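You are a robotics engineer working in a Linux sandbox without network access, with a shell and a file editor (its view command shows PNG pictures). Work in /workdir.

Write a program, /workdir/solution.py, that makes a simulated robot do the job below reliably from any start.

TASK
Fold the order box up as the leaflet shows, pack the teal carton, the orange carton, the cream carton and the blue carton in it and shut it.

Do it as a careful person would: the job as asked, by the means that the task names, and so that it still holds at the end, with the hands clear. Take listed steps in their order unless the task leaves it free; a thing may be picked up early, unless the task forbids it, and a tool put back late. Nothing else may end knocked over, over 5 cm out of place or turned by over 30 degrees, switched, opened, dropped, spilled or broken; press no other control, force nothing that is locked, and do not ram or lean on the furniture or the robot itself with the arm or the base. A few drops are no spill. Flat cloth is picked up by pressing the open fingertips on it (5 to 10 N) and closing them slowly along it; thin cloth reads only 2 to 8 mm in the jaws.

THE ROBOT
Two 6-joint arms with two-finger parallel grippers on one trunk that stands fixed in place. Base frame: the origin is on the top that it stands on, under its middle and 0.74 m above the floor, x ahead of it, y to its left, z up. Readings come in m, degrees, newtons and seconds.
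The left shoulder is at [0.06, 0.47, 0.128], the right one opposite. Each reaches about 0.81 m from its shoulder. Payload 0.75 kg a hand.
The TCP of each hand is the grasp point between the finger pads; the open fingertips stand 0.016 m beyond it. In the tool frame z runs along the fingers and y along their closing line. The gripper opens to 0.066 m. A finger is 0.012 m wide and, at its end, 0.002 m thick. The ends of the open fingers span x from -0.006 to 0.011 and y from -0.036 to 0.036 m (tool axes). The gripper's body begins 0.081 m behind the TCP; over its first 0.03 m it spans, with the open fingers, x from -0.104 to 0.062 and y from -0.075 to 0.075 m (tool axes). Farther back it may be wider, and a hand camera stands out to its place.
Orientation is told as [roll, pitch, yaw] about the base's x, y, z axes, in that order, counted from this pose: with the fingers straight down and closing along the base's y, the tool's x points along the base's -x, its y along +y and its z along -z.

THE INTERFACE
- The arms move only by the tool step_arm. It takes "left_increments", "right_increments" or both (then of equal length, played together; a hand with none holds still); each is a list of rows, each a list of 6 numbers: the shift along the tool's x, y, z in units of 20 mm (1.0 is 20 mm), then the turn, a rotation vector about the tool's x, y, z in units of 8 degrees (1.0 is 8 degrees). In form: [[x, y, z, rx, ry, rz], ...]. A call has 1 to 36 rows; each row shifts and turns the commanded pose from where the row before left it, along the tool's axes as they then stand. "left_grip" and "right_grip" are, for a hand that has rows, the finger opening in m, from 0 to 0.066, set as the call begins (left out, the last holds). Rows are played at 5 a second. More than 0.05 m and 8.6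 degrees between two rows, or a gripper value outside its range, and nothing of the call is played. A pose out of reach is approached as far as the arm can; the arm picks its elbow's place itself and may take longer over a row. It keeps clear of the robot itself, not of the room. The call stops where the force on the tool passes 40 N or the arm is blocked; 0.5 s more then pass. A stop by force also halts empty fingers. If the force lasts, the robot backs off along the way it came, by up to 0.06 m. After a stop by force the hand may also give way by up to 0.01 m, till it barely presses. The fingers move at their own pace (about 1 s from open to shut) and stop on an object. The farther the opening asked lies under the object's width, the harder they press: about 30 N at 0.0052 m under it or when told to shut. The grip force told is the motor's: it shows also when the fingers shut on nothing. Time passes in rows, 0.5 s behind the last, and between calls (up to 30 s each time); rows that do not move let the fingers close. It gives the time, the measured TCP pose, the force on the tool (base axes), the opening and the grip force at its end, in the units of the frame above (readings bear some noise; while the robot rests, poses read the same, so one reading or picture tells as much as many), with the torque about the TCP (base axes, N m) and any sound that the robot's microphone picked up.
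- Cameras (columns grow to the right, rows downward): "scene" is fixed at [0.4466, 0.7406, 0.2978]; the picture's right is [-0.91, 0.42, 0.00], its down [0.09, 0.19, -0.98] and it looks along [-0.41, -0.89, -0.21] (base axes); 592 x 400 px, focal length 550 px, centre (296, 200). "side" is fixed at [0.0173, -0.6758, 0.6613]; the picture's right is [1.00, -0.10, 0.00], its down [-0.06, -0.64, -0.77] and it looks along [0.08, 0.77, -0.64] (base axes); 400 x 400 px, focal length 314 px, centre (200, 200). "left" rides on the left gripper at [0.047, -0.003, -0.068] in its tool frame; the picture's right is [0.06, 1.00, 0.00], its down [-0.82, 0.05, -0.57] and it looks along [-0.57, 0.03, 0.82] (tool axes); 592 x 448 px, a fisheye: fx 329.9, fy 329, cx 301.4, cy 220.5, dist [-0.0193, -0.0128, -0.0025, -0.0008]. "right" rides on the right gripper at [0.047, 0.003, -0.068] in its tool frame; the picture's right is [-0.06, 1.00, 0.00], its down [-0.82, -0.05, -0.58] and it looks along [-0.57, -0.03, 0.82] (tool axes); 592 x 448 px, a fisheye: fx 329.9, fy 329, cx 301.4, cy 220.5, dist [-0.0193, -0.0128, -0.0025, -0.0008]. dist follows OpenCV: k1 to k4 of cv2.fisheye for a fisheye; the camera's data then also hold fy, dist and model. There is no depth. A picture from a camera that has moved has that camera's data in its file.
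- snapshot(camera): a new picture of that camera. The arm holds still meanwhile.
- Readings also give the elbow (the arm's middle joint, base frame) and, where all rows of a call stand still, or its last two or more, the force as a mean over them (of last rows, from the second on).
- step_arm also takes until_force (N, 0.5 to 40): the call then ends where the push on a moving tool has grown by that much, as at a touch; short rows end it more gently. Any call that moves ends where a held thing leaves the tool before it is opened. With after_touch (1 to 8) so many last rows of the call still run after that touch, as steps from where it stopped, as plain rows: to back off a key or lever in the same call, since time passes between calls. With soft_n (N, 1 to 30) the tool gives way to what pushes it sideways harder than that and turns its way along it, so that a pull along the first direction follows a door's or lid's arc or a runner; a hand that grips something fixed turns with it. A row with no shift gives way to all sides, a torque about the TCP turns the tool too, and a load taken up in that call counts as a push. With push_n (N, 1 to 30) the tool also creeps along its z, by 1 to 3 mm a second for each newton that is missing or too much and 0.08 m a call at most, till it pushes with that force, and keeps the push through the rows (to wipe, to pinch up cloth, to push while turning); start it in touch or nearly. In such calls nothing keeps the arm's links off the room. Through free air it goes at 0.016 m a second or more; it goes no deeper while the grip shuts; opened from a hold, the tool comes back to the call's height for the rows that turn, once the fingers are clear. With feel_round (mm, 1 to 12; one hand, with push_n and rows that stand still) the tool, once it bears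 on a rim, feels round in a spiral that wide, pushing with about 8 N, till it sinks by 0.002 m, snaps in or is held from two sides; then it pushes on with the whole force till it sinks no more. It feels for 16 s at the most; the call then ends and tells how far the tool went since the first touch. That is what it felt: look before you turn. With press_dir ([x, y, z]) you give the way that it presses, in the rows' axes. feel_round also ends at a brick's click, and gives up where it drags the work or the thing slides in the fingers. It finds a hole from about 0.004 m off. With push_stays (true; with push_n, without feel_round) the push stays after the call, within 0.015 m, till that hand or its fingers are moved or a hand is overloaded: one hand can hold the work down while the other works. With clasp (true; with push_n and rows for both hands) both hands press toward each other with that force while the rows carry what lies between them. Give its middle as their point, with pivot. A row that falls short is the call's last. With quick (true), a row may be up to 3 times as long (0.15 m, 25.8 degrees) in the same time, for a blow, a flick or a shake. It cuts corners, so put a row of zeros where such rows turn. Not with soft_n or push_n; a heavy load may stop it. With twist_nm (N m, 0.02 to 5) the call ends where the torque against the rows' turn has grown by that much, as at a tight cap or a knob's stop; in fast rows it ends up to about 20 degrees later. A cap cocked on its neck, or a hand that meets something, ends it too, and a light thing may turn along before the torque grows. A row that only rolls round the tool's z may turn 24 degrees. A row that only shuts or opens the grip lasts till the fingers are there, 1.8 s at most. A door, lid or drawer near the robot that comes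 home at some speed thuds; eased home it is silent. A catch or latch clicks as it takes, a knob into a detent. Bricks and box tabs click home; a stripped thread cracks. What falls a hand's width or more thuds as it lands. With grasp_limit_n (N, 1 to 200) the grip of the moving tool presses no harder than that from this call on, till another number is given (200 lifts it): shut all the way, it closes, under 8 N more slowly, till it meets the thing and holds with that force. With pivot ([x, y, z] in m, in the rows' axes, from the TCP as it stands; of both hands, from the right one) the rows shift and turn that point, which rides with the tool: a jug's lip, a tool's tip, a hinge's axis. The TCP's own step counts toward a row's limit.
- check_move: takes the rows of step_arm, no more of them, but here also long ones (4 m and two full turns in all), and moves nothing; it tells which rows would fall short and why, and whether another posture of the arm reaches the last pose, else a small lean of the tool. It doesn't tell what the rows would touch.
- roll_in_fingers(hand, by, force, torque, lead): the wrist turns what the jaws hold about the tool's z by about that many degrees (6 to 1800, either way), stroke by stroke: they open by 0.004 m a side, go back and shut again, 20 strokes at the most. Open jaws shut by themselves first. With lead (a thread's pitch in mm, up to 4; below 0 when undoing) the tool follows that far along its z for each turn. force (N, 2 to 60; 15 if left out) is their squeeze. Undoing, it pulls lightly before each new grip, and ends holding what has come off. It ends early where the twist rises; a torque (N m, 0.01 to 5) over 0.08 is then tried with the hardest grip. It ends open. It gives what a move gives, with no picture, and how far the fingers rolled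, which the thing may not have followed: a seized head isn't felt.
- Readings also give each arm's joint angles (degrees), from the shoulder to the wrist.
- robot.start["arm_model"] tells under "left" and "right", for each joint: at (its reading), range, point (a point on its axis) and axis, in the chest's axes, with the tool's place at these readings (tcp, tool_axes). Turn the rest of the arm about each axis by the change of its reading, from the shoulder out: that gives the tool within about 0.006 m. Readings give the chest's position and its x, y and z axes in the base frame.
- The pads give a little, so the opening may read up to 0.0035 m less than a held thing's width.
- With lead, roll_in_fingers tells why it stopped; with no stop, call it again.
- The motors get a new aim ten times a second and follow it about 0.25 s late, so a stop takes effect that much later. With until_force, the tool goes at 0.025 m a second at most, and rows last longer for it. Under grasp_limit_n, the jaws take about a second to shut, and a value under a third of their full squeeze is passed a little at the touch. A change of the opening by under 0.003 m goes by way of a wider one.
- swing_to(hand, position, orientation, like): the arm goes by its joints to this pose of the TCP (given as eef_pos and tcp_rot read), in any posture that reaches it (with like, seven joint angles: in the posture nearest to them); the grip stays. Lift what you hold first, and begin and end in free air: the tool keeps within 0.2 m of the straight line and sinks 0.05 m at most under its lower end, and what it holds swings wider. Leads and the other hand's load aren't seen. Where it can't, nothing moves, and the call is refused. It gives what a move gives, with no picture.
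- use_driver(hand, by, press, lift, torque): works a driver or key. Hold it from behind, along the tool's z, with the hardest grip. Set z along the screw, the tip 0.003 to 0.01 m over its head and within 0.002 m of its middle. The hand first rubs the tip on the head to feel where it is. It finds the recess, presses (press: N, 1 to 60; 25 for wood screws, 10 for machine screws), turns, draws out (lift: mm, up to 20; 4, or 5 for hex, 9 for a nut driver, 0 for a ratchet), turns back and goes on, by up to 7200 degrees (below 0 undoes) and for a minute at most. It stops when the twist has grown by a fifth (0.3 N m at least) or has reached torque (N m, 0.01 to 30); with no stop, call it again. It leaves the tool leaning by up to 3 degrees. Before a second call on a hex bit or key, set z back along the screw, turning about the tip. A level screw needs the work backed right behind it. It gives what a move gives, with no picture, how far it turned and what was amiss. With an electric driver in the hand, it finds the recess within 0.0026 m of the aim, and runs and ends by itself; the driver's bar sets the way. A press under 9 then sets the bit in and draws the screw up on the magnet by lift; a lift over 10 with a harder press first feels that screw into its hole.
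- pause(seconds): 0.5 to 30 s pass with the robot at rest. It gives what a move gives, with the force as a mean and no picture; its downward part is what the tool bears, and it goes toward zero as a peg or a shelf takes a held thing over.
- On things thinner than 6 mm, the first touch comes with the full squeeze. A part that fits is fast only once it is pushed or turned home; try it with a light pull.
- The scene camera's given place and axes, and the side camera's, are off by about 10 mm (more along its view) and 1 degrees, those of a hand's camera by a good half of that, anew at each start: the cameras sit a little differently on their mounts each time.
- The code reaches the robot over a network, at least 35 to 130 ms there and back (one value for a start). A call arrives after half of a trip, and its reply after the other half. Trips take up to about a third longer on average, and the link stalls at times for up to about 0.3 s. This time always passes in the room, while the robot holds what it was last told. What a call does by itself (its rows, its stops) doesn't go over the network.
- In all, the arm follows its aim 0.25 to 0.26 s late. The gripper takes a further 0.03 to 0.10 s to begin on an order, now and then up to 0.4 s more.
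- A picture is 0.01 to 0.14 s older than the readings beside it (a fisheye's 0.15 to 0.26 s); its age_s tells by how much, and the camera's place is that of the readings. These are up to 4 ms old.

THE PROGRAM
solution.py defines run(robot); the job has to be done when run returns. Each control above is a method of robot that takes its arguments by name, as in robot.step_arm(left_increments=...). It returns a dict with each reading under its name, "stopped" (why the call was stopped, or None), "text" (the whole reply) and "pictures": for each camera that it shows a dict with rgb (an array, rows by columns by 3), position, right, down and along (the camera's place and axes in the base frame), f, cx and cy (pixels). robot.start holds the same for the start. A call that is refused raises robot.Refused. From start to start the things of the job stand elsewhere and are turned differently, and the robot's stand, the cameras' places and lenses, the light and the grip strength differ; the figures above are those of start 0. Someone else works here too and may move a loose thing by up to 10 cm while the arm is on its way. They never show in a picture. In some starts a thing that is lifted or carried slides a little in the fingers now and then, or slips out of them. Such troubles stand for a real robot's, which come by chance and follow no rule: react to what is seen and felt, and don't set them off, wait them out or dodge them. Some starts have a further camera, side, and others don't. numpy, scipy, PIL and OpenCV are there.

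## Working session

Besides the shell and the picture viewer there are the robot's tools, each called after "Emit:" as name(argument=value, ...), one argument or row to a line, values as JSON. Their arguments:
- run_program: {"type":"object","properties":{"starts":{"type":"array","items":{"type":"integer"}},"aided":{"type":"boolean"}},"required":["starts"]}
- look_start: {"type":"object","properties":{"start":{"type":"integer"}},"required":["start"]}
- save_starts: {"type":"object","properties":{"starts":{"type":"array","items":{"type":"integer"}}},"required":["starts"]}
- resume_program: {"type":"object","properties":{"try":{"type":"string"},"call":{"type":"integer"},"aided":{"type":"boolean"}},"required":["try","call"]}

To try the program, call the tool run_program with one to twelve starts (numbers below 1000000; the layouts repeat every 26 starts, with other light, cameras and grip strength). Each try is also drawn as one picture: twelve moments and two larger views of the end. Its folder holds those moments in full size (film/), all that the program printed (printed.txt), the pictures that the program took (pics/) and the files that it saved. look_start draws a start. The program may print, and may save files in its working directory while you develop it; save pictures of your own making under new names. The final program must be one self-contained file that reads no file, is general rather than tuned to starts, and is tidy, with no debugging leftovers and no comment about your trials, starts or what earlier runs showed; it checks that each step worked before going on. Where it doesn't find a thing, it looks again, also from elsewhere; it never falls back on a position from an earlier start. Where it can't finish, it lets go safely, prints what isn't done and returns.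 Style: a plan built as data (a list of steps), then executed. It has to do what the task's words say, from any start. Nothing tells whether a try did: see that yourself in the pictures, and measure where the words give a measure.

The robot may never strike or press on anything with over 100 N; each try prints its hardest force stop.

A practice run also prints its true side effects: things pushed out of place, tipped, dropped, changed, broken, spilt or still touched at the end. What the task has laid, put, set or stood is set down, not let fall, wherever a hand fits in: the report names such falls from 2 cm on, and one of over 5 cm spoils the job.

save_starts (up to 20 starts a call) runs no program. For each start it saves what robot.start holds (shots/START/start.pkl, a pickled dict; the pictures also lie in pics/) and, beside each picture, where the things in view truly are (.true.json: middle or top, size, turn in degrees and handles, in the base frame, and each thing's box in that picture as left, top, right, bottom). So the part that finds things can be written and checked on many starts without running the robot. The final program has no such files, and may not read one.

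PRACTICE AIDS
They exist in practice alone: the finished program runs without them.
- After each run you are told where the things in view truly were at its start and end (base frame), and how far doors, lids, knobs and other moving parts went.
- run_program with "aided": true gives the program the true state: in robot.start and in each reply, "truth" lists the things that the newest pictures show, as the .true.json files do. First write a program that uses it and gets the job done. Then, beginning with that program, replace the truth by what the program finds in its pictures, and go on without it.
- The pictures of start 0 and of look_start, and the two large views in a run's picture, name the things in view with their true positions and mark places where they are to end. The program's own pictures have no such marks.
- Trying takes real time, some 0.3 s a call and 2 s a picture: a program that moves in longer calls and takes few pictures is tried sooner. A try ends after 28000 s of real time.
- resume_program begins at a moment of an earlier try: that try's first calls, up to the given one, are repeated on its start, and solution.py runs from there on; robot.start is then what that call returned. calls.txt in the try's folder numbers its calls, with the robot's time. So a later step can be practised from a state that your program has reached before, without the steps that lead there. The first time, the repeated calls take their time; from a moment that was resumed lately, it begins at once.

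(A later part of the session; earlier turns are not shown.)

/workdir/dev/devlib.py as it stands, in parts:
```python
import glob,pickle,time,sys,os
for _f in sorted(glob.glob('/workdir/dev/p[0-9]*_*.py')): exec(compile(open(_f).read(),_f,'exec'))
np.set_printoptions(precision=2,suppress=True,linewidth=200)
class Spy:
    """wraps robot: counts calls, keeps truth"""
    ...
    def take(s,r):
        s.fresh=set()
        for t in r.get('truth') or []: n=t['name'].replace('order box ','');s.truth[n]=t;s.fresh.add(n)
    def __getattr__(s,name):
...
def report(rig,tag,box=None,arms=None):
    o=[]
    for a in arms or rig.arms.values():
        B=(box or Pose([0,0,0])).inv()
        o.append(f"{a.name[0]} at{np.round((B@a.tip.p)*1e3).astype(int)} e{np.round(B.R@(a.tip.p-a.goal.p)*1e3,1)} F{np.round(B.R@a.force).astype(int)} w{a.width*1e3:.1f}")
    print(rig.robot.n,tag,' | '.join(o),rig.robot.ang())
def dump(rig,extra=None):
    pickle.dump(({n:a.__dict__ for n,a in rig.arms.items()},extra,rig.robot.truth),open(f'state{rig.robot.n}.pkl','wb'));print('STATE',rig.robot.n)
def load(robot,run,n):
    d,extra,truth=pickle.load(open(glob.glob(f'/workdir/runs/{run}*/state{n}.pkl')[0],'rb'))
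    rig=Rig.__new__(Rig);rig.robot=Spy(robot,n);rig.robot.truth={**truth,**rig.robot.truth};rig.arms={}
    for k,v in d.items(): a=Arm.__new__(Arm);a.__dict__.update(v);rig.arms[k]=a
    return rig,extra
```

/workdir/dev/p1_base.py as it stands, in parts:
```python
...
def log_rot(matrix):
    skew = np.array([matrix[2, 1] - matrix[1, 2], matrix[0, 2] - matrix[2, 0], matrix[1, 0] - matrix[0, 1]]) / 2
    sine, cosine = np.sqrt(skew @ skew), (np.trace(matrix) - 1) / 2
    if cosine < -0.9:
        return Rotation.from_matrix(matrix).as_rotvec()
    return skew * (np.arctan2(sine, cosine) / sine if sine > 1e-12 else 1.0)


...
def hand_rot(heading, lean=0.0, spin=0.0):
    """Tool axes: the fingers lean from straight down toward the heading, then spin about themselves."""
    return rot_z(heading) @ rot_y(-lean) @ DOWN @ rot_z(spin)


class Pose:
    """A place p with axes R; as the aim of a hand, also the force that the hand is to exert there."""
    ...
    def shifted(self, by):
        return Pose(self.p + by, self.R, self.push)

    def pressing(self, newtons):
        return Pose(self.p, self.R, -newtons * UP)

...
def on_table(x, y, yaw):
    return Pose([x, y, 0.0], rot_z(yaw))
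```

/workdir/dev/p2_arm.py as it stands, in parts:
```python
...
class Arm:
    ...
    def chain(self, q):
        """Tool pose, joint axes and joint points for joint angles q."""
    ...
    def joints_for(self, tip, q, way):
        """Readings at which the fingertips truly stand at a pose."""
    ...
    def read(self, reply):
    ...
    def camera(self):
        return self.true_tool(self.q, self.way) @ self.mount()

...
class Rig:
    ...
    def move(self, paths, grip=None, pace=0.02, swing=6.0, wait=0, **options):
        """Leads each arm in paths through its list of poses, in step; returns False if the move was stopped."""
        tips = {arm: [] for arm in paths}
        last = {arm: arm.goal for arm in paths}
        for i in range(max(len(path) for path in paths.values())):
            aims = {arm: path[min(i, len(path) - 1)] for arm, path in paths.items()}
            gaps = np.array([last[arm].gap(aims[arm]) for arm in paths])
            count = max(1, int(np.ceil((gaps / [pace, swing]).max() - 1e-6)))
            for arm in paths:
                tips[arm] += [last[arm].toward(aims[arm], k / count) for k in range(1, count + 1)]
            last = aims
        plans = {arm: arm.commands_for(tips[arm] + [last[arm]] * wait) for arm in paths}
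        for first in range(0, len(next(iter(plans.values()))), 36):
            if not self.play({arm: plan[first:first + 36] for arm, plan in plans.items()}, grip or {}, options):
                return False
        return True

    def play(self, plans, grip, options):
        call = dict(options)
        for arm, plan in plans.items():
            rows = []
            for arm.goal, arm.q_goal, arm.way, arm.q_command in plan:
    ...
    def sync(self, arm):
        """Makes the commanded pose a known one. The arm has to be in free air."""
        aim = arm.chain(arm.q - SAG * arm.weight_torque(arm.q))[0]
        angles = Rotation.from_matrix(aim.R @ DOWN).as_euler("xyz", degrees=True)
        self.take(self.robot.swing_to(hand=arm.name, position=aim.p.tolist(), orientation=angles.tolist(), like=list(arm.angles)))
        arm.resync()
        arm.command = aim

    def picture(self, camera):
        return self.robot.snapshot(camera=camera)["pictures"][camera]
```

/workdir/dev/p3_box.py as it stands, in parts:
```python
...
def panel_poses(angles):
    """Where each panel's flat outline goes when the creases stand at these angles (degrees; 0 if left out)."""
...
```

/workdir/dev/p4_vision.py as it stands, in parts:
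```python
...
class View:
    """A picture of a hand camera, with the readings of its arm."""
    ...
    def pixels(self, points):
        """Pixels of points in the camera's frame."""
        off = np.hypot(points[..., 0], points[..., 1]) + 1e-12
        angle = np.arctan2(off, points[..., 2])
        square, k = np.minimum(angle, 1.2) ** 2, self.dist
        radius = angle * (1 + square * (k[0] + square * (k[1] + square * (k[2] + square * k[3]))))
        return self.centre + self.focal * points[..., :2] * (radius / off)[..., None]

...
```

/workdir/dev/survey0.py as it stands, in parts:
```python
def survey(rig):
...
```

View /workdir/tmp/a.png

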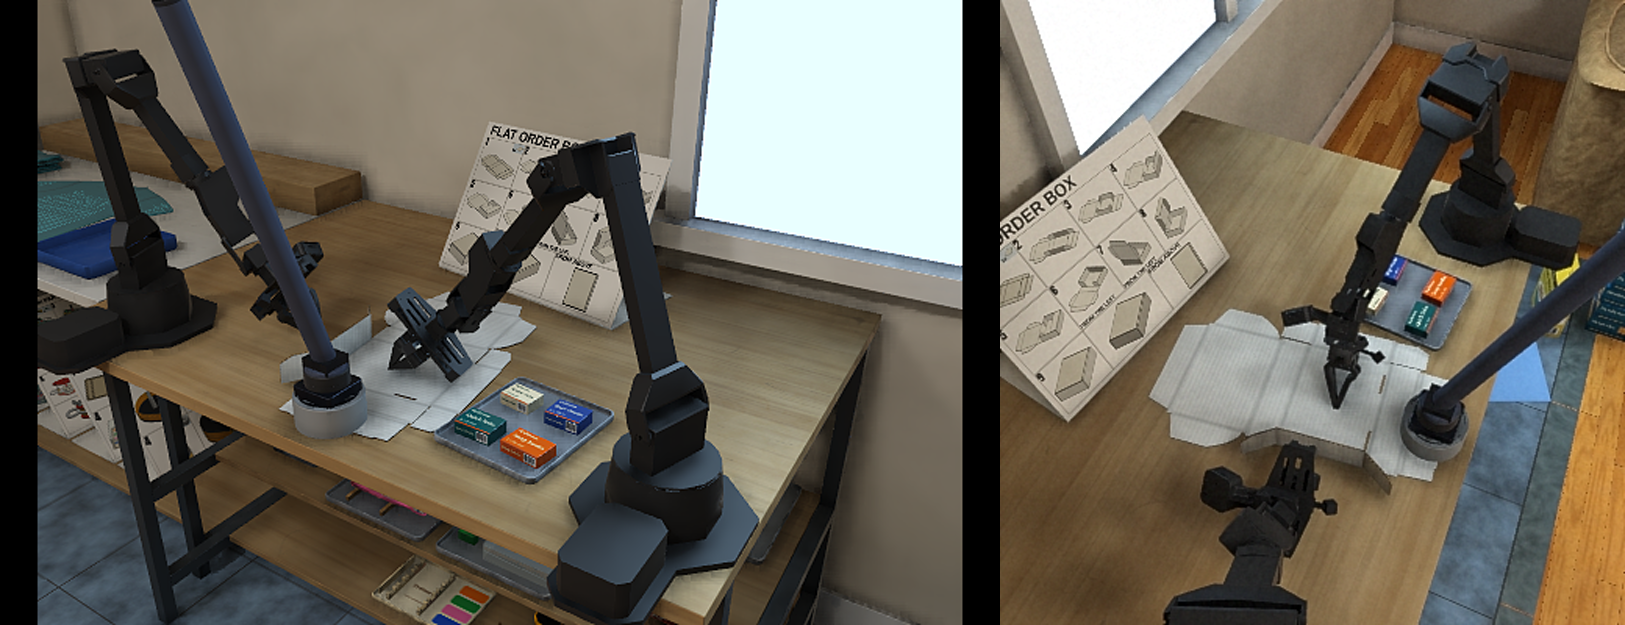

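```bash
cd /workdir; cat > dev/layouts.py <<'E'
import sys,json,glob; sys.path.insert(0,'/workdir/dev')
from devlib import *
def truth(n):
    T={}
    for f in glob.glob(f'/workdir/shots/{n}/pics/*.true.json'):
        d=json.load(open(f))
        for t in (d if isinstance(d,list) else d.get('things',d)): T[t['name']]=t
    return T
if __name__=='__main__':
    tiles=[]
    for n in range(26):
        T=truth(n);im=np.full((300,260,3),255,np.uint8)
        px=lambda p:np.round(np.c_[130-np.asarray(p)[:,1]*260,200-np.asarray(p)[:,0]*260]).astype(np.int32)
        b=T['order box'];B=on_table(*b['centre'][:2],b['yaw'])
        for *_,o in PANELS.values(): cv2.polylines(im,[px(B@np.c_[o,o[:,0]*0])],True,(0,0,0))
        s=f"{n} box {b['centre'][:2]} {b['yaw']}"
        for k,t in T.items():
            if k.startswith('order box'): continue
            if 'size' in t and 'centre' in t:
                P=on_table(*t['centre'][:2],t.get('yaw',0));c=np.array([[-1,-1,0],[1,-1,0],[1,1,0],[-1,1,0]])*np.array(t['size'])/2
                cv2.polylines(im,[px(P@c)],True,(200,0,0))
                if 'carton' not in k: s+=f" | {k} {t['centre'][:2]} {t.get('yaw')}"
        for c,r in(((0,0),.046),((.06,.47),.12),((.06,-.47),.12)): cv2.circle(im,tuple(int(v) for v in px([c])[0]),int(r*260),(0,0,255))
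        cv2.putText(im,str(n),(5,15),0,.5,(0,0,0));cv2.rectangle(im,(0,0),(259,299),(200,200,200));tiles.append(im);print(s)
    tiles+=[tiles[0]*0]*2
    cv2.imwrite('/workdir/tmp/a.png',np.vstack([np.hstack(tiles[i:i+7]) for i in range(0,28,7)]))
E
python3 dev/layouts.py; python3 -c "
import pickle;s=pickle.load(open('/workdir/shots/0/start.pkl','rb'));print(s['arm_model']['left'])"
```

```text
0 box [0.152, -0.13] 92.0 | picking tray [0.128, 0.198] 93.0
1 box [0.17, -0.095] 110.0 | picking tray [0.133, 0.196] 91.0
2 box [0.154, 0.023] -84.0 | picking tray [0.126, -0.24] -95.0
3 box [0.163, 0.032] -84.0 | picking tray [0.127, -0.25] -90.0
4 box [0.14, -0.13] 87.0 | picking tray [0.13, 0.217] 92.0
5 box [0.164, -0.141] 111.0 | picking tray [0.153, 0.209] 72.0
6 box [0.188, 0.041] -106.0 | picking tray [0.126, -0.209] -97.0
7 box [0.135, 0.042] -90.0 | picking tray [0.114, -0.247] -96.0
8 box [0.153, -0.128] 76.0 | picking tray [0.127, 0.192] 90.0
9 box [0.136, 0.029] -89.0
10 box [0.177, 0.067] -64.0 | picking tray [0.109, -0.271] -91.0
11 box [0.152, 0.035] -78.0
12 box [0.148, -0.087] 84.0 | picking tray [0.146, 0.204] 74.0
13 box [0.158, -0.134] 99.0 | picking tray [0.15, 0.193] 79.0
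14 box [0.153, 0.02] -81.0 | picking tray [0.128, -0.249] -88.0
15 box [0.189, 0.057] -104.0 | picking tray [0.119, -0.252] -101.0
16 box [0.172, -0.137] 108.0 | picking tray [0.128, 0.214] 94.0
17 box [0.163, -0.058] 92.0 | picking tray [0.134, 0.193] 82.0
18 box [0.106, 0.151] -87.0 | picking tray [0.124, -0.188] -100.0
19 box [0.121, 0.146] -88.0 | picking tray [0.059, -0.202] -105.0
20 box [0.134, -0.085] 90.0 | picking tray [0.132, 0.196] 68.0
21 box [0.156, -0.092] 92.0 | picking tray [0.142, 0.216] 88.0
22 box [0.185, 0.025] -119.0 | picking tray [0.119, -0.245] -86.0
23 box [0.147, -0.063] 94.0 | picking tray [0.131, 0.197] 91.0
24 box [0.165, 0.116] -100.0
25 box [0.182, -0.095] 103.0 | picking tray [0.137, 0.194] 81.0
{'at': [36.72, -8.56, 0.0, 87.48, 0.1, 102.2, 36.62], 'range': [[-175.0, 175.0], [-104.0, 70.0], [0.0, 0.0], [2.0, 178.0], [-175.0, 175.0], [-105.0, 126.0], [-175.0, 175.0]], 'point': [[0.06, 0.47, -0.048], [0.06, 0.47, 0.0], [0.06, 0.47, 0.0], [0.0714, 0.4615, 0.3056], [0.2287, 0.3441, 0.344], [0.3074, 0.2855, 0.3632], [0.3056, 0.2865, 0.2585]], 'axis': [[0.0, 0.0, -1.0], [0.598, 0.8015, 0.0], [0.0, 0.0, 0.0], [0.598, 0.8015, 0.0], [-0.7866, 0.5868, -0.1923], [0.5982, 0.8013, -0.0017], [0.0166, -0.0102, 0.9998]], 'slides': [False, False, False, False, False, False, False], 'tcp': [0.3041, 0.2875, 0.1635], 'tool_axes': [[-0.9999, 0.0013, 0.0158], [0.0015, 0.9999, 0.0102], [-0.0158, 0.0102, -0.9998]]}
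```

View /workdir/tmp/a.png

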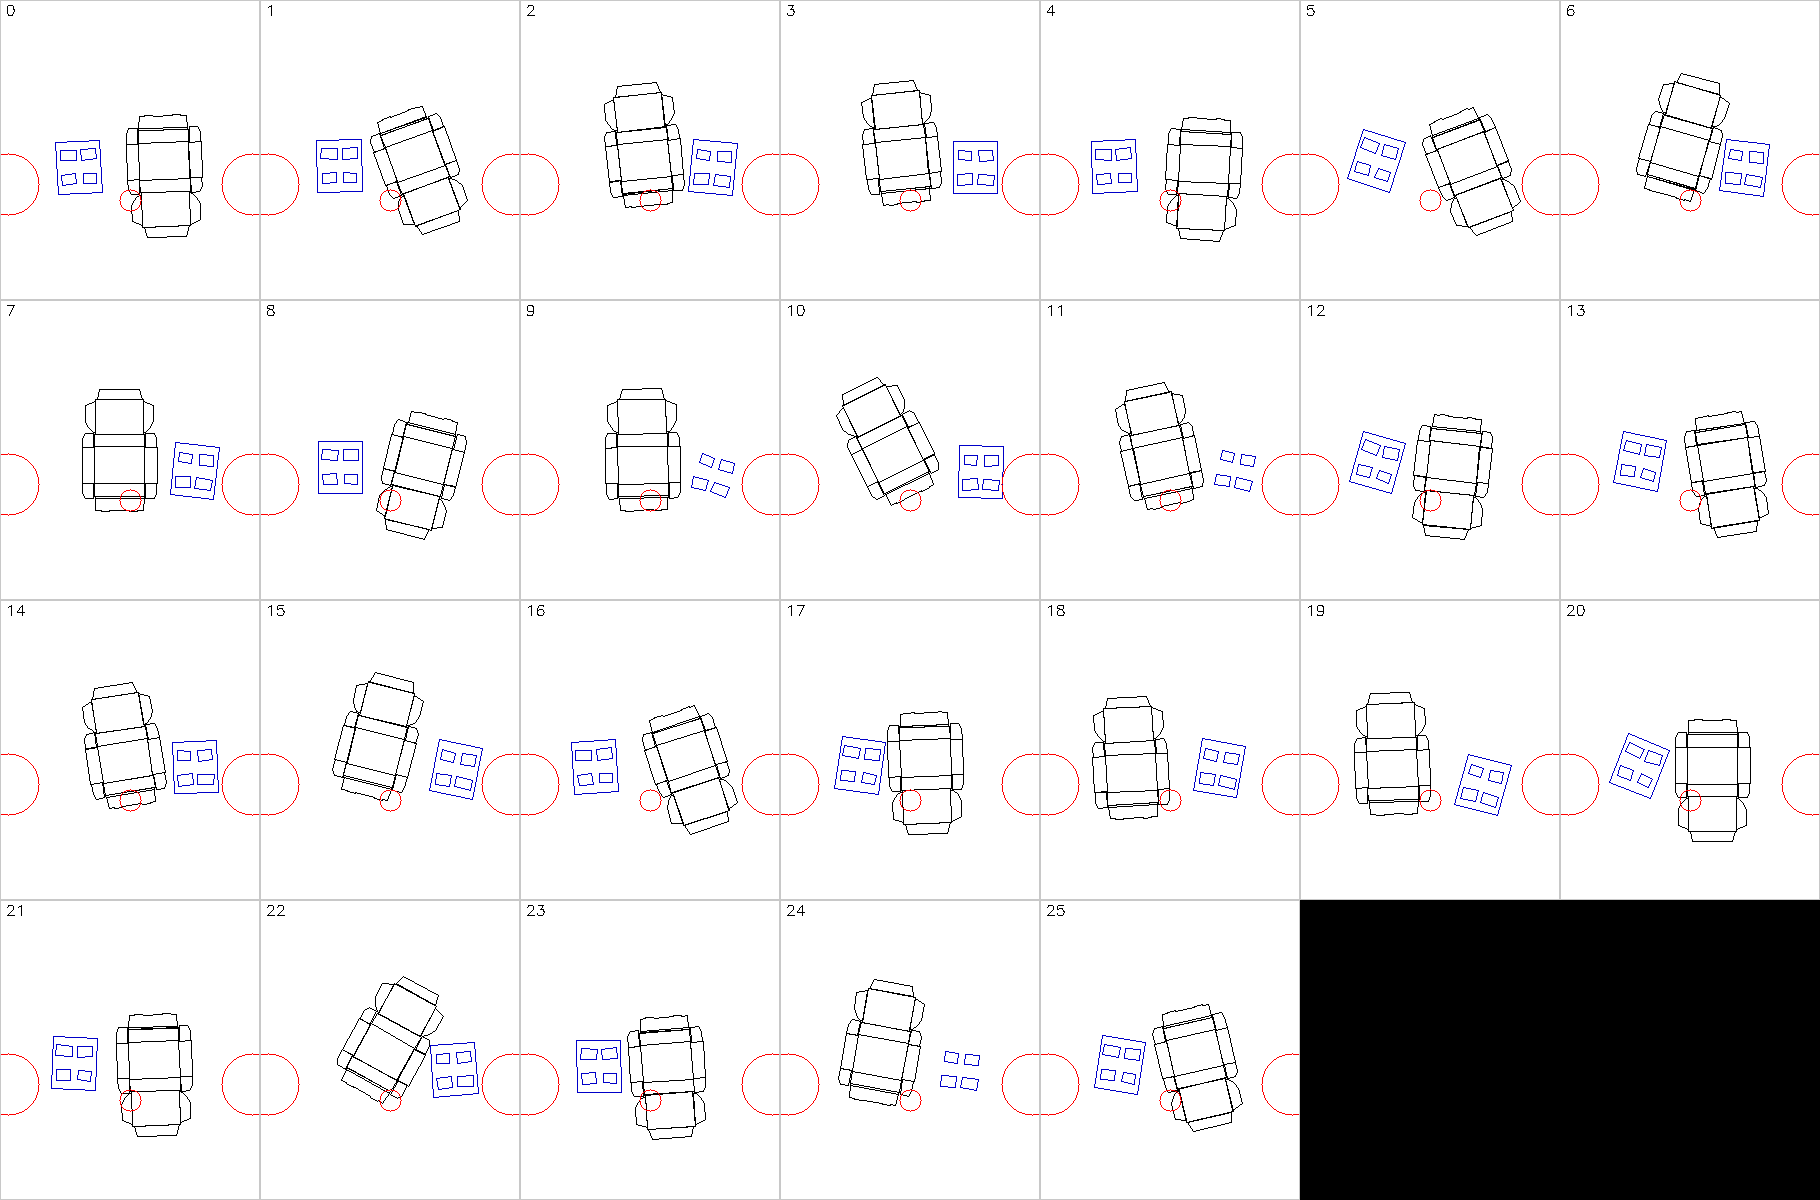

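```bash
cd /workdir; cat > solution.py <<'E'
import sys; sys.path.insert(0,'/workdir/dev')
import devlib; from devlib import *
def run(robot):
    rig,box=load(robot,'016_start2',84)
    L,R=rig.arms['left'],rig.arms['right']
    def go(tag,paths,**k): r=rig.move(paths,**k);report(rig,tag,None,paths)
    go('up',{L:[L.goal.shifted([0,.05,.12])]});rig.sync(L)
    go('up',{R:[R.goal.shifted([0,0,.08])]});rig.sync(R)
    go('open',{R:[Pose([.2,.03,.06],hand_rot(0,0,0))]},grip={R:.066})
    p=Pose([.2,.03,.003],hand_rot(0,0,0))
    go('down',{R:[p.shifted([0,0,.005]),p.pressing(8)]},pace=.005)
    for d in ([-.02,-.02,0],[-.04,-.04,0],[-.05,-.06,0],[-.06,-.08,0]):
        go('drag',{R:[p.shifted(d).pressing(8)]},pace=.005)
    rig.picture('side')
    go('up',{R:[p.shifted([-.06,-.08,.1])]})
    V=[]
    go('look',{R:[Pose([.3,-.1,.2],hand_rot(90,55,0))],L:[Pose([.3,.17,.13],hand_rot(-90,0,0))]},grip={L:.066})
    for sp,w in ((0,.066),(0,0),(90,0),(90,.066),(-90,.066),(45,.066)):
        go('look',{L:[Pose([.3,.12,.13],hand_rot(-90,0,sp))]},grip={L:w},wait=4)
        v=View(rig.picture('right'),R);V.append((v.rgb.astype(np.uint8),v.camera().inv()@L.tip,v.focal,v.centre,v.dist,L.width))
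    pickle.dump(V,open('hand.pkl','wb'))
E
```

```text
(no output)
```

Emit:
resume_program(
  try="016_start2",
  call=84,
  aided=true,
)

```text
start 2: the program ran to its end; ended at 331 s after 25 calls; force stops 1, the hardest at 44 N; side effects: none; picture: runs/017_start2/film.png
truly, at the start (base frame, m): order box middle [0.154, 0.023, 0.002], turned -84.0 degrees; teal carton middle [0.082, -0.196, 0.014], turned -92.0 degrees; order box inside top [0.156, 0.023, 0.003], turned -84.0 degrees; orange carton middle [0.075, -0.276, 0.013], turned -98.0 degrees; cream carton middle [0.175, -0.204, 0.013], turned -98.0 degrees; blue carton middle [0.168, -0.284, 0.014], turned -92.0 degrees; order box left lid wing middle [0.33, 0.153, 0.002], turned to 0.0 degrees (shut 90.0, open 0.0); picking tray middle [0.126, -0.24, 0.006], turned -95.0 degrees; order box left back ear middle [0.236, 0.153, 0.002], turned to 0.0 degrees (shut 90.0, open 0.0); order box right lid wing middle [0.355, -0.066, 0.002], turned to 0.0 degrees (shut 90.0, open 0.0); order box right back ear middle [0.262, -0.087, 0.002], turned to 0.0 degrees (shut 90.0, open 0.0)
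truly, at the end (base frame, m): order box middle [0.116, -0.039, 0.002], turned -92.0 degrees; teal carton middle [0.073, -0.226, 0.014], turned -89.0 degrees; order box inside top [0.118, -0.039, 0.003], turned -92.0 degrees; orange carton middle [0.071, -0.306, 0.013], turned -95.0 degrees; cream carton middle [0.165, -0.229, 0.013], turned -94.0 degrees; blue carton middle [0.163, -0.309, 0.014], turned -88.0 degrees; order box left lid wing middle [0.308, 0.066, 0.002], turned to 0.2 degrees (shut 90.0, open 0.0); order box left back ear middle [0.209, 0.069, 0.026], turned to -35.7 degrees (shut 90.0, open 0.0); order box lid middle [0.302, -0.044, 0.002], turned to -0.0 degrees (shut 90.0, open 0.0); order box right lid wing middle [0.302, -0.154, 0.002], turned to 0.1 degrees (shut 90.0, open 0.0); order box left side middle [0.119, 0.056, 0.026], turned to 92.6 degrees (shut 90.0, open 0.0); order box back wall middle [0.212, -0.042, 0.002], turned to 0.0 degrees (shut 90.0, open 0.0); order box right back ear middle [0.208, -0.162, 0.002], turned to 0.6 degrees (shut 90.0, open 0.0); order box lid flap middle [0.388, -0.047, 0.002], turned to 0.0 degrees (shut 90.0, open 0.0); order box right side middle [0.113, -0.16, 0.002], turned to 0.4 degrees (shut 90.0, open 0.0); order box left front ear middle [0.027, 0.076, 0.026], turned to -35.6 degrees (shut 90.0, open 0.0)
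truly, parts that move: order box left lid wing turns from 90 (shut) to 0 (open) degrees: 0 at the start, 0 to 0.2 on the way, 0.2 at the end; order box left back ear turns from 90 (shut) to 0 (open) degrees: 0 at the start, -63.8 to 0 on the way, -35.7 at the end; order box right lid wing turns from 90 (shut) to 0 (open) degrees: 0 at the start, 0 to 0.1 on the way, 0.1 at the end; order box right back ear turns from 90 (shut) to 0 (open) degrees: 0 at the start, 0 to 0.6 on the way, 0.6 at the end; order box left side turns from 90 (shut) to 0 (open) degrees: 77.1 at the start, 68.1 to 156.2 on the way, 92.6 at the end; order box back wall turns from 90 (shut) to 0 (open) degrees: 0.1 at the start, 0 to 0.1 on the way, 0 at the end; order box front wall turns from 90 (shut) to 0 (open) degrees: 0 at the start, 0 to 0.3 on the way, 0.1 at the end; order box left front ear turns from 90 (shut) to 0 (open) degrees: -1.2 at the start, -63.8 to -1.2 on the way, -35.6 at the end
85 up l at[143 196 149] e[ 0.  -0.5  3.5] F[ 1  0 -5] w0.0 box [0.159, 0.01, 0.002] -83.0 t0 lbe=-36 ls=93 lfe=-36
87 up r at[151  19  85] e[-5.6 -1.4  0.5] F[ 0  1 -6] w0.0 box [0.158, 0.009, 0.002] -83.0 t0 lbe=-36 ls=93 lfe=-36
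89 open r at[200  29  60] e[-0.1 -0.8  0.1] F[ -3 -13  -1] w65.9 box [0.158, 0.009, 0.002] -83.0 t0 lbe=-36 ls=93 lfe=-36
90 down r at[200  29   3] e[-0.2 -1.1  0.2] F[ 2  2 17] w64.8 box [0.158, 0.009, 0.002] -83.0 t0 lbe=-36 ls=93 lfe=-36
91 drag r at[189  11   3] e[8.5 1.2 0.4] F[ 6 12  7] w65.3 box [0.149, -0.003, 0.002] -86.0 t0 lbe=-36 ls=93 lfe=-36
92 drag r at[169  -9   3] e[8.5 0.7 0.4] F[ 6 11  6] w65.3 box [0.134, -0.015, 0.002] -91.0 t0 lbe=-36 ls=93 lfe=-36
93 drag r at[156 -28   4] e[6.3 2.  0.5] F[ 5 11  6] w65.0 box [0.125, -0.027, 0.002] -92.0 t0 lbe=-36 ls=93 lfe=-36
94 drag r at[145 -48   3] e[5.3 1.9 0.3] F[ 5 12  5] w65.0 box [0.116, -0.039, 0.002] -92.0 t0 lbe=-36 ls=93 lfe=-36
96 up r at[140 -50 100] e[-0.1 -0.3 -2.7] F[ 0  0 -4] w65.9 box [0.116, -0.039, 0.002] -92.0 t0 lbe=-36 ls=93 lfe=-36
97 look r at[ 299 -101  201] e[-0.6 -0.5  0.6] F[-6 -4 -2] w65.9 | l at[299 171 130] e[-1.   1.2 -0. ] F[-5  7 -2] w65.9 box [0.116, -0.039, 0.002] -92.0 t0 lbe=-36 ls=93 lfe=-36
98 look l at[298 122 129] e[-2.   2.  -0.7] F[-5 10 -3] w65.9 box [0.116, -0.039, 0.002] -92.0 t0 lbe=-36 ls=93 lfe=-36
100 look l at[299 121 130] e[-1.2  0.6 -0.2] F[1 2 0] w0.0 box [0.116, -0.039, 0.002] -92.0 t0 lbe=-36 ls=93 lfe=-36
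102 look l at[299 119 126] e[-1.3 -0.8 -4. ] F[ 6 -9  1] w0.0 box [0.116, -0.039, 0.002] -92.0 t0 lbe=-36 ls=93 lfe=-36
104 look l at[300 118 126] e[-0.5 -1.8 -3.8] F[ 0 -1  0] w65.9 box [0.116, -0.039, 0.002] -92.0 t0 lbe=-36 ls=93 lfe=-36
106 look l at[300 122 127] e[ 0.4  2.1 -3. ] F[ 4 -6  2] w65.9 box [0.116, -0.039, 0.002] -92.0 t0 lbe=-36 ls=93 lfe=-36
108 look l at[300 121 126] e[-0.   1.2 -3.6] F[  7 -10   0] w65.9 box [0.116, -0.039, 0.002] -92.0 t0 lbe=-36 ls=93 lfe=-36
```

```bash
cd /workdir; cat > dev/hand.py <<'E'
import sys; sys.path.insert(0,'/workdir/dev')
from devlib import *
V=pickle.load(open('/workdir/runs/017_start2/hand.pkl','rb'))
out=[]
for rgb,T,f,c,d,w in V:
    v=View.__new__(View);v.focal,v.centre,v.dist=f,c,d
    # orthorectify on the plane through tool axis facing the camera
    cam=T.inv().p; n=np.r_[cam[:2],0];n/=np.linalg.norm(n)
    ax=np.round(np.cross(n,[0,0,1]));ax=ax/np.linalg.norm(ax)
    a,z=np.meshgrid(np.arange(-.13,.13,.0005),np.arange(-.26,.02,.0005))
    P=a[...,None]*ax+z[...,None]*np.array([0,0,1.])
    px=v.pixels(T@P).astype(np.float32);im=cv2.remap(rgb,px[...,0],px[...,1],cv2.INTER_CUBIC)[...,::-1]
    im=(255*(im/255.)**.55).astype(np.uint8).copy()
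    for k in range(-12,13,2): cv2.line(im,(260+k*20,0),(260+k*20,560),(0,200,0) if k else (0,0,255),1)
    for k in range(0,27,2): cv2.line(im,(0,520-k*20),(520,520-k*20),(0,200,0) if k%10 else (0,0,255),1)
    cv2.putText(im,f'ax {ax.round(1)} cam {(cam*1e3).round()}',(5,15),0,.5,(0,255,255));out.append(im)
cv2.imwrite('/workdir/tmp/a.png',np.vstack([np.hstack(out[:3]),np.hstack(out[3:])]))
E
python3 dev/hand.py
```

```text
(no output)
```

View /workdir/tmp/a.png

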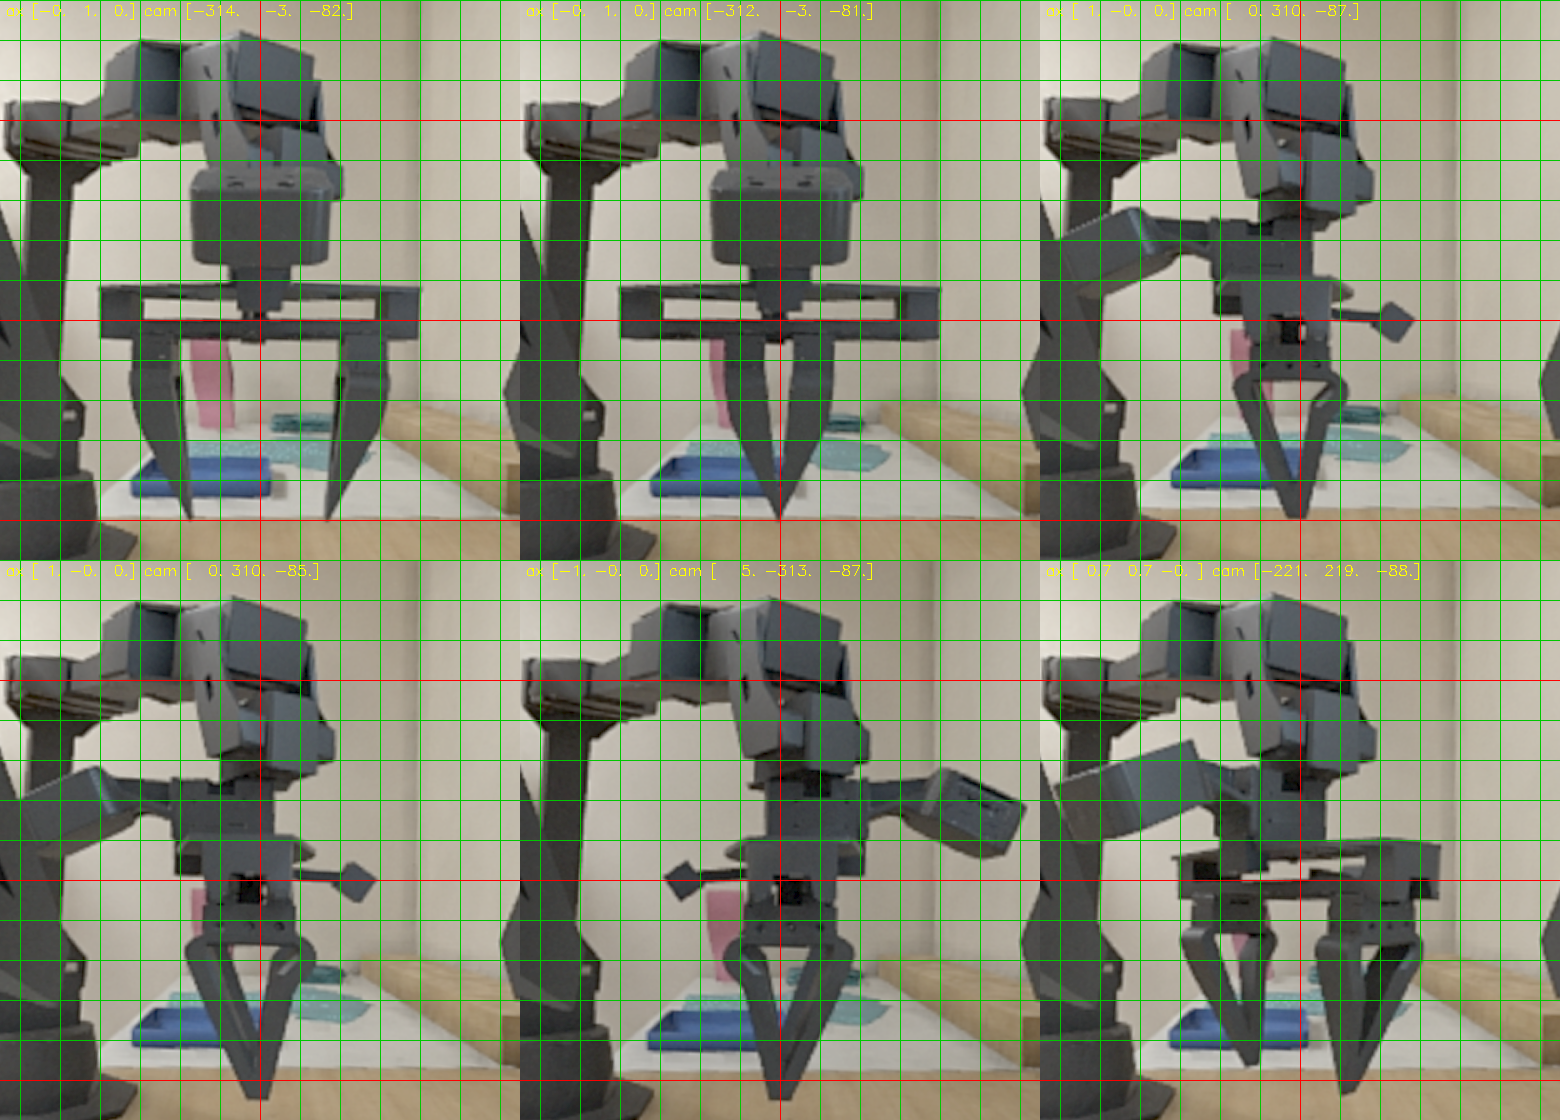

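```bash
cd /workdir
cat > dev/coll.py <<'E'
from scipy.spatial import cKDTree
def _brick(lo,hi,lo2=None,hi2=None,h=(0,1),d=6):
    lo,hi=np.array(lo,float),np.array(hi,float);lo2=lo if lo2 is None else np.array(lo2,float);hi2=hi if hi2 is None else np.array(hi2,float)
    P=[];hs=np.linspace(h[0],h[1],int((h[1]-h[0])/d)+2)
    for i,z in enumerate(hs):
        t=(z-h[0])/(h[1]-h[0]);a=lo+(lo2-lo)*t;b=hi+(hi2-hi)*t
        xs=np.linspace(a[0],b[0],int((b[0]-a[0])/d)+2);ys=np.linspace(a[1],b[1],int((b[1]-a[1])/d)+2)
        for x in xs:
            for y in ys:
                if i in(0,len(hs)-1) or x in(xs[0],xs[-1]) or y in(ys[0],ys[-1]): P.append((x,y,-z))
    return np.array(P)/1000
_F=np.vstack([_brick((-5,0),(5,1.5),(-32,6),(23,27),(0,65),3),_brick((-32,6),(23,27),(-22,8),(15,27),(65,90))])
_B=np.vstack([_brick((-30,-75),(16,75),h=(90,117)),_brick((-45,-16),(28,16),h=(100,150)),_brick((-127,-27),(-45,27),h=(110,157)),_brick((15,-11),(60,11),h=(80,110)),_brick((-33,-33),(33,33),h=(150,245),d=10)])
def hand_points(tip,w,arm=None,q=None):
    f=_F+[0,w/2,0];P=tip@np.vstack([f,f*[1,-1,1],_B])
    if arm is not None:
        pts=arm.chain(q)[2];a,b=pts[2],pts[4];ax=(b-a)/np.linalg.norm(b-a);e1=np.cross(ax,UP);e1/=np.linalg.norm(e1);e2=np.cross(ax,e1)
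        P=np.vstack([P,[a+(b-a)*t+.033*(np.cos(k)*e1+np.sin(k)*e2) for t in np.linspace(0,1,25) for k in np.arange(0,6.28,.6)]])
    return P
def mast_gap(P):
    foot=np.maximum(np.hypot(P[:,0],P[:,1])-.046,P[:,2]-.09)
    a=np.array([0,0,.09]);ax=np.array([-.37,0,.93]);t=np.maximum((P-a)@ax,0)
    return min(foot.min(),(np.linalg.norm(P-a-t[:,None]*ax,axis=1)-.022).min())
def panel_gaps(P,box,angles):
    out={}
    for n,T in panel_poses(angles).items():
        l=(box@T).inv()@P;o=PANELS[n][3];l=l[np.abs(l[:,2]-.0015)<.02]
        l=l[np.all((l[:,:2]>o.min(0)-.02)&(l[:,:2]<o.max(0)+.02),1)]
        if not len(l): continue
        d=np.full(len(l),np.inf);ins=np.zeros(len(l),bool)
        for a,b in zip(o,np.roll(o,-1,0)):
            t=np.clip((l[:,:2]-a)@(b-a)/((b-a)@(b-a)),0,1);d=np.minimum(d,np.linalg.norm(l[:,:2]-a-t[:,None]*(b-a),axis=1))
            if a[1]!=b[1]: ins^=((a[1]>l[:,1])!=(b[1]>l[:,1]))&(l[:,0]<a[0]+(l[:,1]-a[1])/(b[1]-a[1])*(b[0]-a[0]))
        out[n]=np.hypot(np.where(ins,0,d),np.maximum(np.abs(l[:,2]-.0015)-.0015,0)).min()
    return out
def draw(hands,box,angles,scale=1.3,size=420,centre=(0,.03,.1)):
    ims=[];B=box.inv()
    for a,b in((0,1),(0,2),(1,2)):
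        im=np.full((size,size+80,3),255,np.uint8)
        px=lambda P:np.round(np.c_[size/2+40+(P[:,a]-centre[a])*1e3*scale*(.7 if b==1 else 1),size/2-(P[:,b]-centre[b])*1e3*scale*(.7 if b==1 else 1)]).astype(np.int32)
        for P,c in zip(hands,((255,140,100),(100,140,255))):
            for x,y in px(B@P):
                if 0<=x<size+80 and 0<=y<size: im[y,x]=c
        for n,T in panel_poses(angles).items():
            o=PANELS[n][3];cv2.polylines(im,[px(T@np.c_[o,o[:,0]*0+.0015])],True,(0,0,0))
        ims.append(im)
    return np.hstack(ims)
E
cat >> dev/devlib.py <<'E'
exec(open('/workdir/dev/coll.py').read())
_play=Rig.play
def _checked(rig,plans,grip,options):
    worst=[1,1,1]
    n=len(next(iter(plans.values())))
    for i in sorted(set(range(0,n,3))|{n-1}):
        P=[hand_points(*((plans[a][i][0],grip.get(a,a.width),a,plans[a][i][1]) if a in plans else (a.goal,a.width,a,a.q_goal))) for a in rig.arms.values()]
        worst=np.minimum(worst,[cKDTree(P[0][::2]).query(P[1][::2],distance_upper_bound=.03)[0].min(),min(mast_gap(p) for p in P),min(p[2*len(_F):,2].min() for p in P)])
    if min(worst[0]-.012,worst[1]-.015,worst[2]-.012)<0: print('  ?? gaps hands/mast/table',np.round(worst*1e3))
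    return _play(rig,plans,grip,options)
Rig.play=_checked
E
cat > solution.py <<'E'
import sys; sys.path.insert(0,'/workdir/dev')
import devlib; from devlib import *
exec(open('/workdir/dev/survey0.py').read())
def run(robot):
    rig=Rig(Spy(robot));box=survey(rig);dump(rig,box)
    L,R=rig.arms['left'],rig.arms['right']
    rig.move({L:[Pose([.25,.3,.2],hand_rot(-90))],R:[Pose([.25,-.25,.2],hand_rot(90))]},pace=.03)
    def probe(start,end,Rr):
        rows=[];cur=R.command;P=[Pose(start,Rr).shifted([0,0,.15]),Pose(start,Rr)]+[Pose(np.array(start)+(np.array(end)-start)*k/30,Rr) for k in range(1,31)]
        for p in P:
            aim=p@Pose(-TIP);st=cur.inv()@aim;cur=aim;rows.append([float(x) for x in np.r_[st.p/.02,np.degrees(log_rot(st.R))/8]])
        print(start,end,robot.check_move(right_increments=rows)['text'][:420])
    probe([.2,0,.01],[.02,0,.01],hand_rot(0,0,0))
    probe([.2,0,.01],[.02,0,.01],hand_rot(90,0,0))
    probe([0,-.2,.01],[0,-.02,.01],hand_rot(0,0,0))
    probe([0,-.2,.01],[0,-.02,.01],hand_rot(180,0,0))
    probe([.2,0,.01],[.02,0,.01],hand_rot(180,40,0))
    probe([.2,0,.15],[.02,0,.15],hand_rot(0,0,0))
E
```

```text
(no output)
```

Emit:
run_program(
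  starts=[24],
  aided=true,
)

```text
start 24: the program ran to its end; ended at 32 s after 30 calls; force stops 0; side effects: none; picture: runs/018_start24/film.png
truly, at the start (base frame, m): order box middle [0.165, 0.116, 0.002], turned -100.0 degrees; teal carton middle [0.073, -0.147, 0.014], turned -93.0 degrees; order box inside top [0.167, 0.116, 0.003], turned -100.0 degrees; orange carton middle [0.064, -0.226, 0.013], turned -99.0 degrees; cream carton middle [0.165, -0.157, 0.013], turned -99.0 degrees; blue carton middle [0.156, -0.237, 0.014], turned -93.0 degrees; order box left back ear middle [0.28, 0.218, 0.002], turned to 0.0 degrees (shut 90.0, open 0.0); order box left lid wing middle [0.37, 0.191, 0.002], turned to 0.0 degrees (shut 90.0, open 0.0); order box left side middle [0.186, 0.235, 0.002], turned to 0.0 degrees (shut 90.0, open 0.0); order box left front ear middle [0.09, 0.252, 0.002], turned to -0.0 degrees (shut 90.0, open 0.0); order box lid middle [0.348, 0.084, 0.002], turned to 0.0 degrees (shut 90.0, open 0.0); order box back wall middle [0.259, 0.099, 0.002], turned to -0.0 degrees (shut 90.0, open 0.0)
truly, at the end (base frame, m): order box middle [0.165, 0.116, 0.002], turned -100.0 degrees; teal carton middle [0.073, -0.147, 0.014], turned -93.0 degrees; order box inside top [0.167, 0.116, 0.003], turned -100.0 degrees; orange carton middle [0.064, -0.226, 0.013], turned -99.0 degrees; cream carton middle [0.165, -0.157, 0.013], turned -99.0 degrees; blue carton middle [0.156, -0.237, 0.014], turned -93.0 degrees; order box left back ear middle [0.28, 0.218, 0.002], turned to 0.0 degrees (shut 90.0, open 0.0); order box left side middle [0.186, 0.235, 0.002], turned to 0.0 degrees (shut 90.0, open 0.0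); picking tray middle [0.116, -0.192, 0.006], turned -96.0 degrees; order box left lid wing middle [0.37, 0.191, 0.002], turned to 0.0 degrees (shut 90.0, open 0.0); order box left front ear middle [0.09, 0.252, 0.002], turned to -0.0 degrees (shut 90.0, open 0.0); order box back wall middle [0.259, 0.099, 0.002], turned to -0.0 degrees (shut 90.0, open 0.0); order box right back ear middle [0.238, -0.019, 0.002], turned to 0.0 degrees (shut 90.0, open 0.0); order box lid middle [0.348, 0.084, 0.002], turned to 0.0 degrees (shut 90.0, open 0.0); order box right lid wing middle [0.332, -0.025, 0.002], turned to 0.0 degrees (shut 90.0, open 0.0); order box front wall middle [0.071, 0.133, 0.002], turned to -0.0 degrees (shut 90.0, open 0.0)
truly, parts that move: order box left back ear turns from 90 (shut) to 0 (open) degrees: 0 at the start, 0 to 0 on the way, 0 at the end; order box left lid wing turns from 90 (shut) to 0 (open) degrees: 0 at the start, 0 to 0 on the way, 0 at the end; order box left side turns from 90 (shut) to 0 (open) degrees: 0 at the start, 0 to 0 on the way, 0 at the end; order box left front ear turns from 90 (shut) to 0 (open) degrees: -0 at the start, -0 to -0 on the way, -0 at the end; order box lid turns from 90 (shut) to 0 (open) degrees: 0 at the start, 0 to 0 on the way, 0 at the end; order box back wall turns from 90 (shut) to 0 (open) degrees: -0 at the start, -0 to -0 on the way, -0 at the end; order box front wall turns from 90 (shut) to 0 (open) degrees: -0 at the start, -0 to -0 on the way, -0 at the end; order box wall top turns from 90 (shut) to 0 (open) degrees: -0 at the start, -0 to -0 on the way, -0 at the end
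-100.0 t0 
18 cal l at[-163   80  100] e[-2.7 -0.3  0.4] F[ 0 -7 -1] w66.0 | r at[163  81 101] e[3.  1.4 0.8] F[-8  1  0] w66.0 box [0.165, 0.116, 0.002] -100.0 t0 
21 cal l at[-149   99  119] e[ 0.6 -0.6 -1.2] F[-6 -6 -3] w66.0 | r at[149 100 120] e[-1.4  0.5  0.2] F[14 -2 -3] w66.0 box [0.165, 0.116, 0.002] -100.0 t0 
blank [160.22 116.39   0.  ] -100.42650435378329 [1.86 2.72 0.95 0.89 1.05 1.11 1.54 0.69 4.23 2.22 3.54 0.61 1.14 1.13] [0.98 0.88 0.92 0.87 0.86 0.78 0.92 0.99 0.88 0.9  0.91 0.84 0.96 0.96] 3.753485693
[ 1.42 -0.04 -0.35 -2.9   0.4   0.04] [-2.5   1.53  3.48] [ 0.09 -0.27 -0.03  0.    0.02  0.12  0.28  0.18 -0.01  0.03 -0.   -0.    0.01 -0.03  0.04] 
 fr [ 0.34  0.36  0.47  0.19 -0.01  0.4 ] [-0.11 -0.23 -0.01  0.08 -0.02 -0.15] [0.02 0.14 0.05]
[ 0.04  0.94 -0.36 -1.34  2.25 -1.05] [ 0.21 -0.26  2.39] [ 0.1  -0.04 -0.15 -0.   -0.04 -0.05 -0.07 -0.11  0.   -0.01  0.   -0.   -0.06 -0.02 -0.06] 
 fr [0.3  0.45 0.41 0.16 0.07 0.33] [-0.06 -0.32 -0.1   0.13 -0.17 -0.08] [0.1  0.03 0.25]
STATE 23
[0.2, 0, 0.01] [0.02, 0, 0.01] right hand would fall short: row 24, 25, 26, 27, 28, 29, 30, 31, 32 (row 24: the arm would meet the robot's body; short by 0.006 m and 0.0 degrees; no clear posture reaches the last pose from here)
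[0.2, 0, 0.01] [0.02, 0, 0.01] right hand would fall short: row 19, 20, 21, 22, 23, 24, 25, 26, 27, 28, 29, 30, 31, 32 (row 19: the arm would meet the robot's body; short by 0.005 m and 0.0 degrees; no clear posture reaches the last pose from here)
[0, -0.2, 0.01] [0, -0.02, 0.01] right hand would fall short: row 19, 20, 21, 22, 23, 24, 25, 26, 27, 28, 29, 30, 31, 32 (row 19: the arm would meet the robot's body; short by 0.005 m and 0.0 degrees; no clear posture reaches the last pose from here)
[0, -0.2, 0.01] [0, -0.02, 0.01] right hand would fall short: row 19, 20, 21, 22, 23, 24, 25, 26, 27, 28, 29, 30, 31, 32 (row 19: the arm would meet the robot's body; short by 0.005 m and 0.0 degrees; no clear posture reaches the last pose from here)
[0.2, 0, 0.01] [0.02, 0, 0.01] right hand would fall short: row 29, 30, 31, 32 (row 29: the arm would meet the robot's body; short by 0.003 m and 0.0 degrees; no clear posture reaches the last pose from here)
[0.2, 0, 0.15] [0.02, 0, 0.15] right hand would fall short: row 1, 32 (row 1: joint 5 at its end (1 is at the shoulder); short by 0.023 m and 7.0 degrees; no clear posture reaches the last pose from here; it does with the tool turned by [-11.0, 11.0, 0.0] degrees about the base axes)
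```

```bash
cd /workdir
python3 - <<'E'
s=open('/workdir/dev/p2_arm.py').read()
s=s.replace('''            return False
        return True

    def sync''','''            return False
        for arm in plans:
            if np.abs(arm.q - arm.q_goal).max() > 0.2:
                arm.q_goal = arm.joints_for(arm.goal, arm.q, arm.way)
        return True

    def sync''')
open('/workdir/dev/p2_arm.py','w').write(s)
E
cat > solution.py <<'E'
import sys; sys.path.insert(0,'/workdir/dev')
import devlib; from devlib import *
def run(robot):
    rig,box=load(robot,'018_start24',23)
    L,R=rig.arms['left'],rig.arms['right']
    def go(tag,paths,**k): r=rig.move(paths,**k);report(rig,tag,None,paths)
    loc=Pose([0,.04,.003],hand_rot(90,0,0))
    go('open',{L:[Pose([.25,.3,.2],hand_rot(-90))],R:[(box@loc).shifted([0,0,.06])]},grip={R:.066})
    go('down',{R:[(box@loc).shifted([0,0,.005]),(box@loc).pressing(6)]},pace=.005)
    def drag(b,f):
        p=b@loc;d=p.p-R.goal.p;d=d/max(np.linalg.norm(d),1e-3)
        q=R.goal;go('drag',{R:[Pose(q.p,q.R,d*f*.8-f*UP),Pose(p.p,p.R,d*f*.8-f*UP)]},pace=.004,swing=2);print('  want',b.p,b.yaw)
    drag(on_table(.16,.16,-100),6)
    drag(on_table(.16,.16,-88),6)
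    drag(on_table(.16,.11,-88),12)
    drag(on_table(.16,.11,-100),12)
    drag(on_table(.16,.15,-100),3)
E
```

```text
(no output)
```

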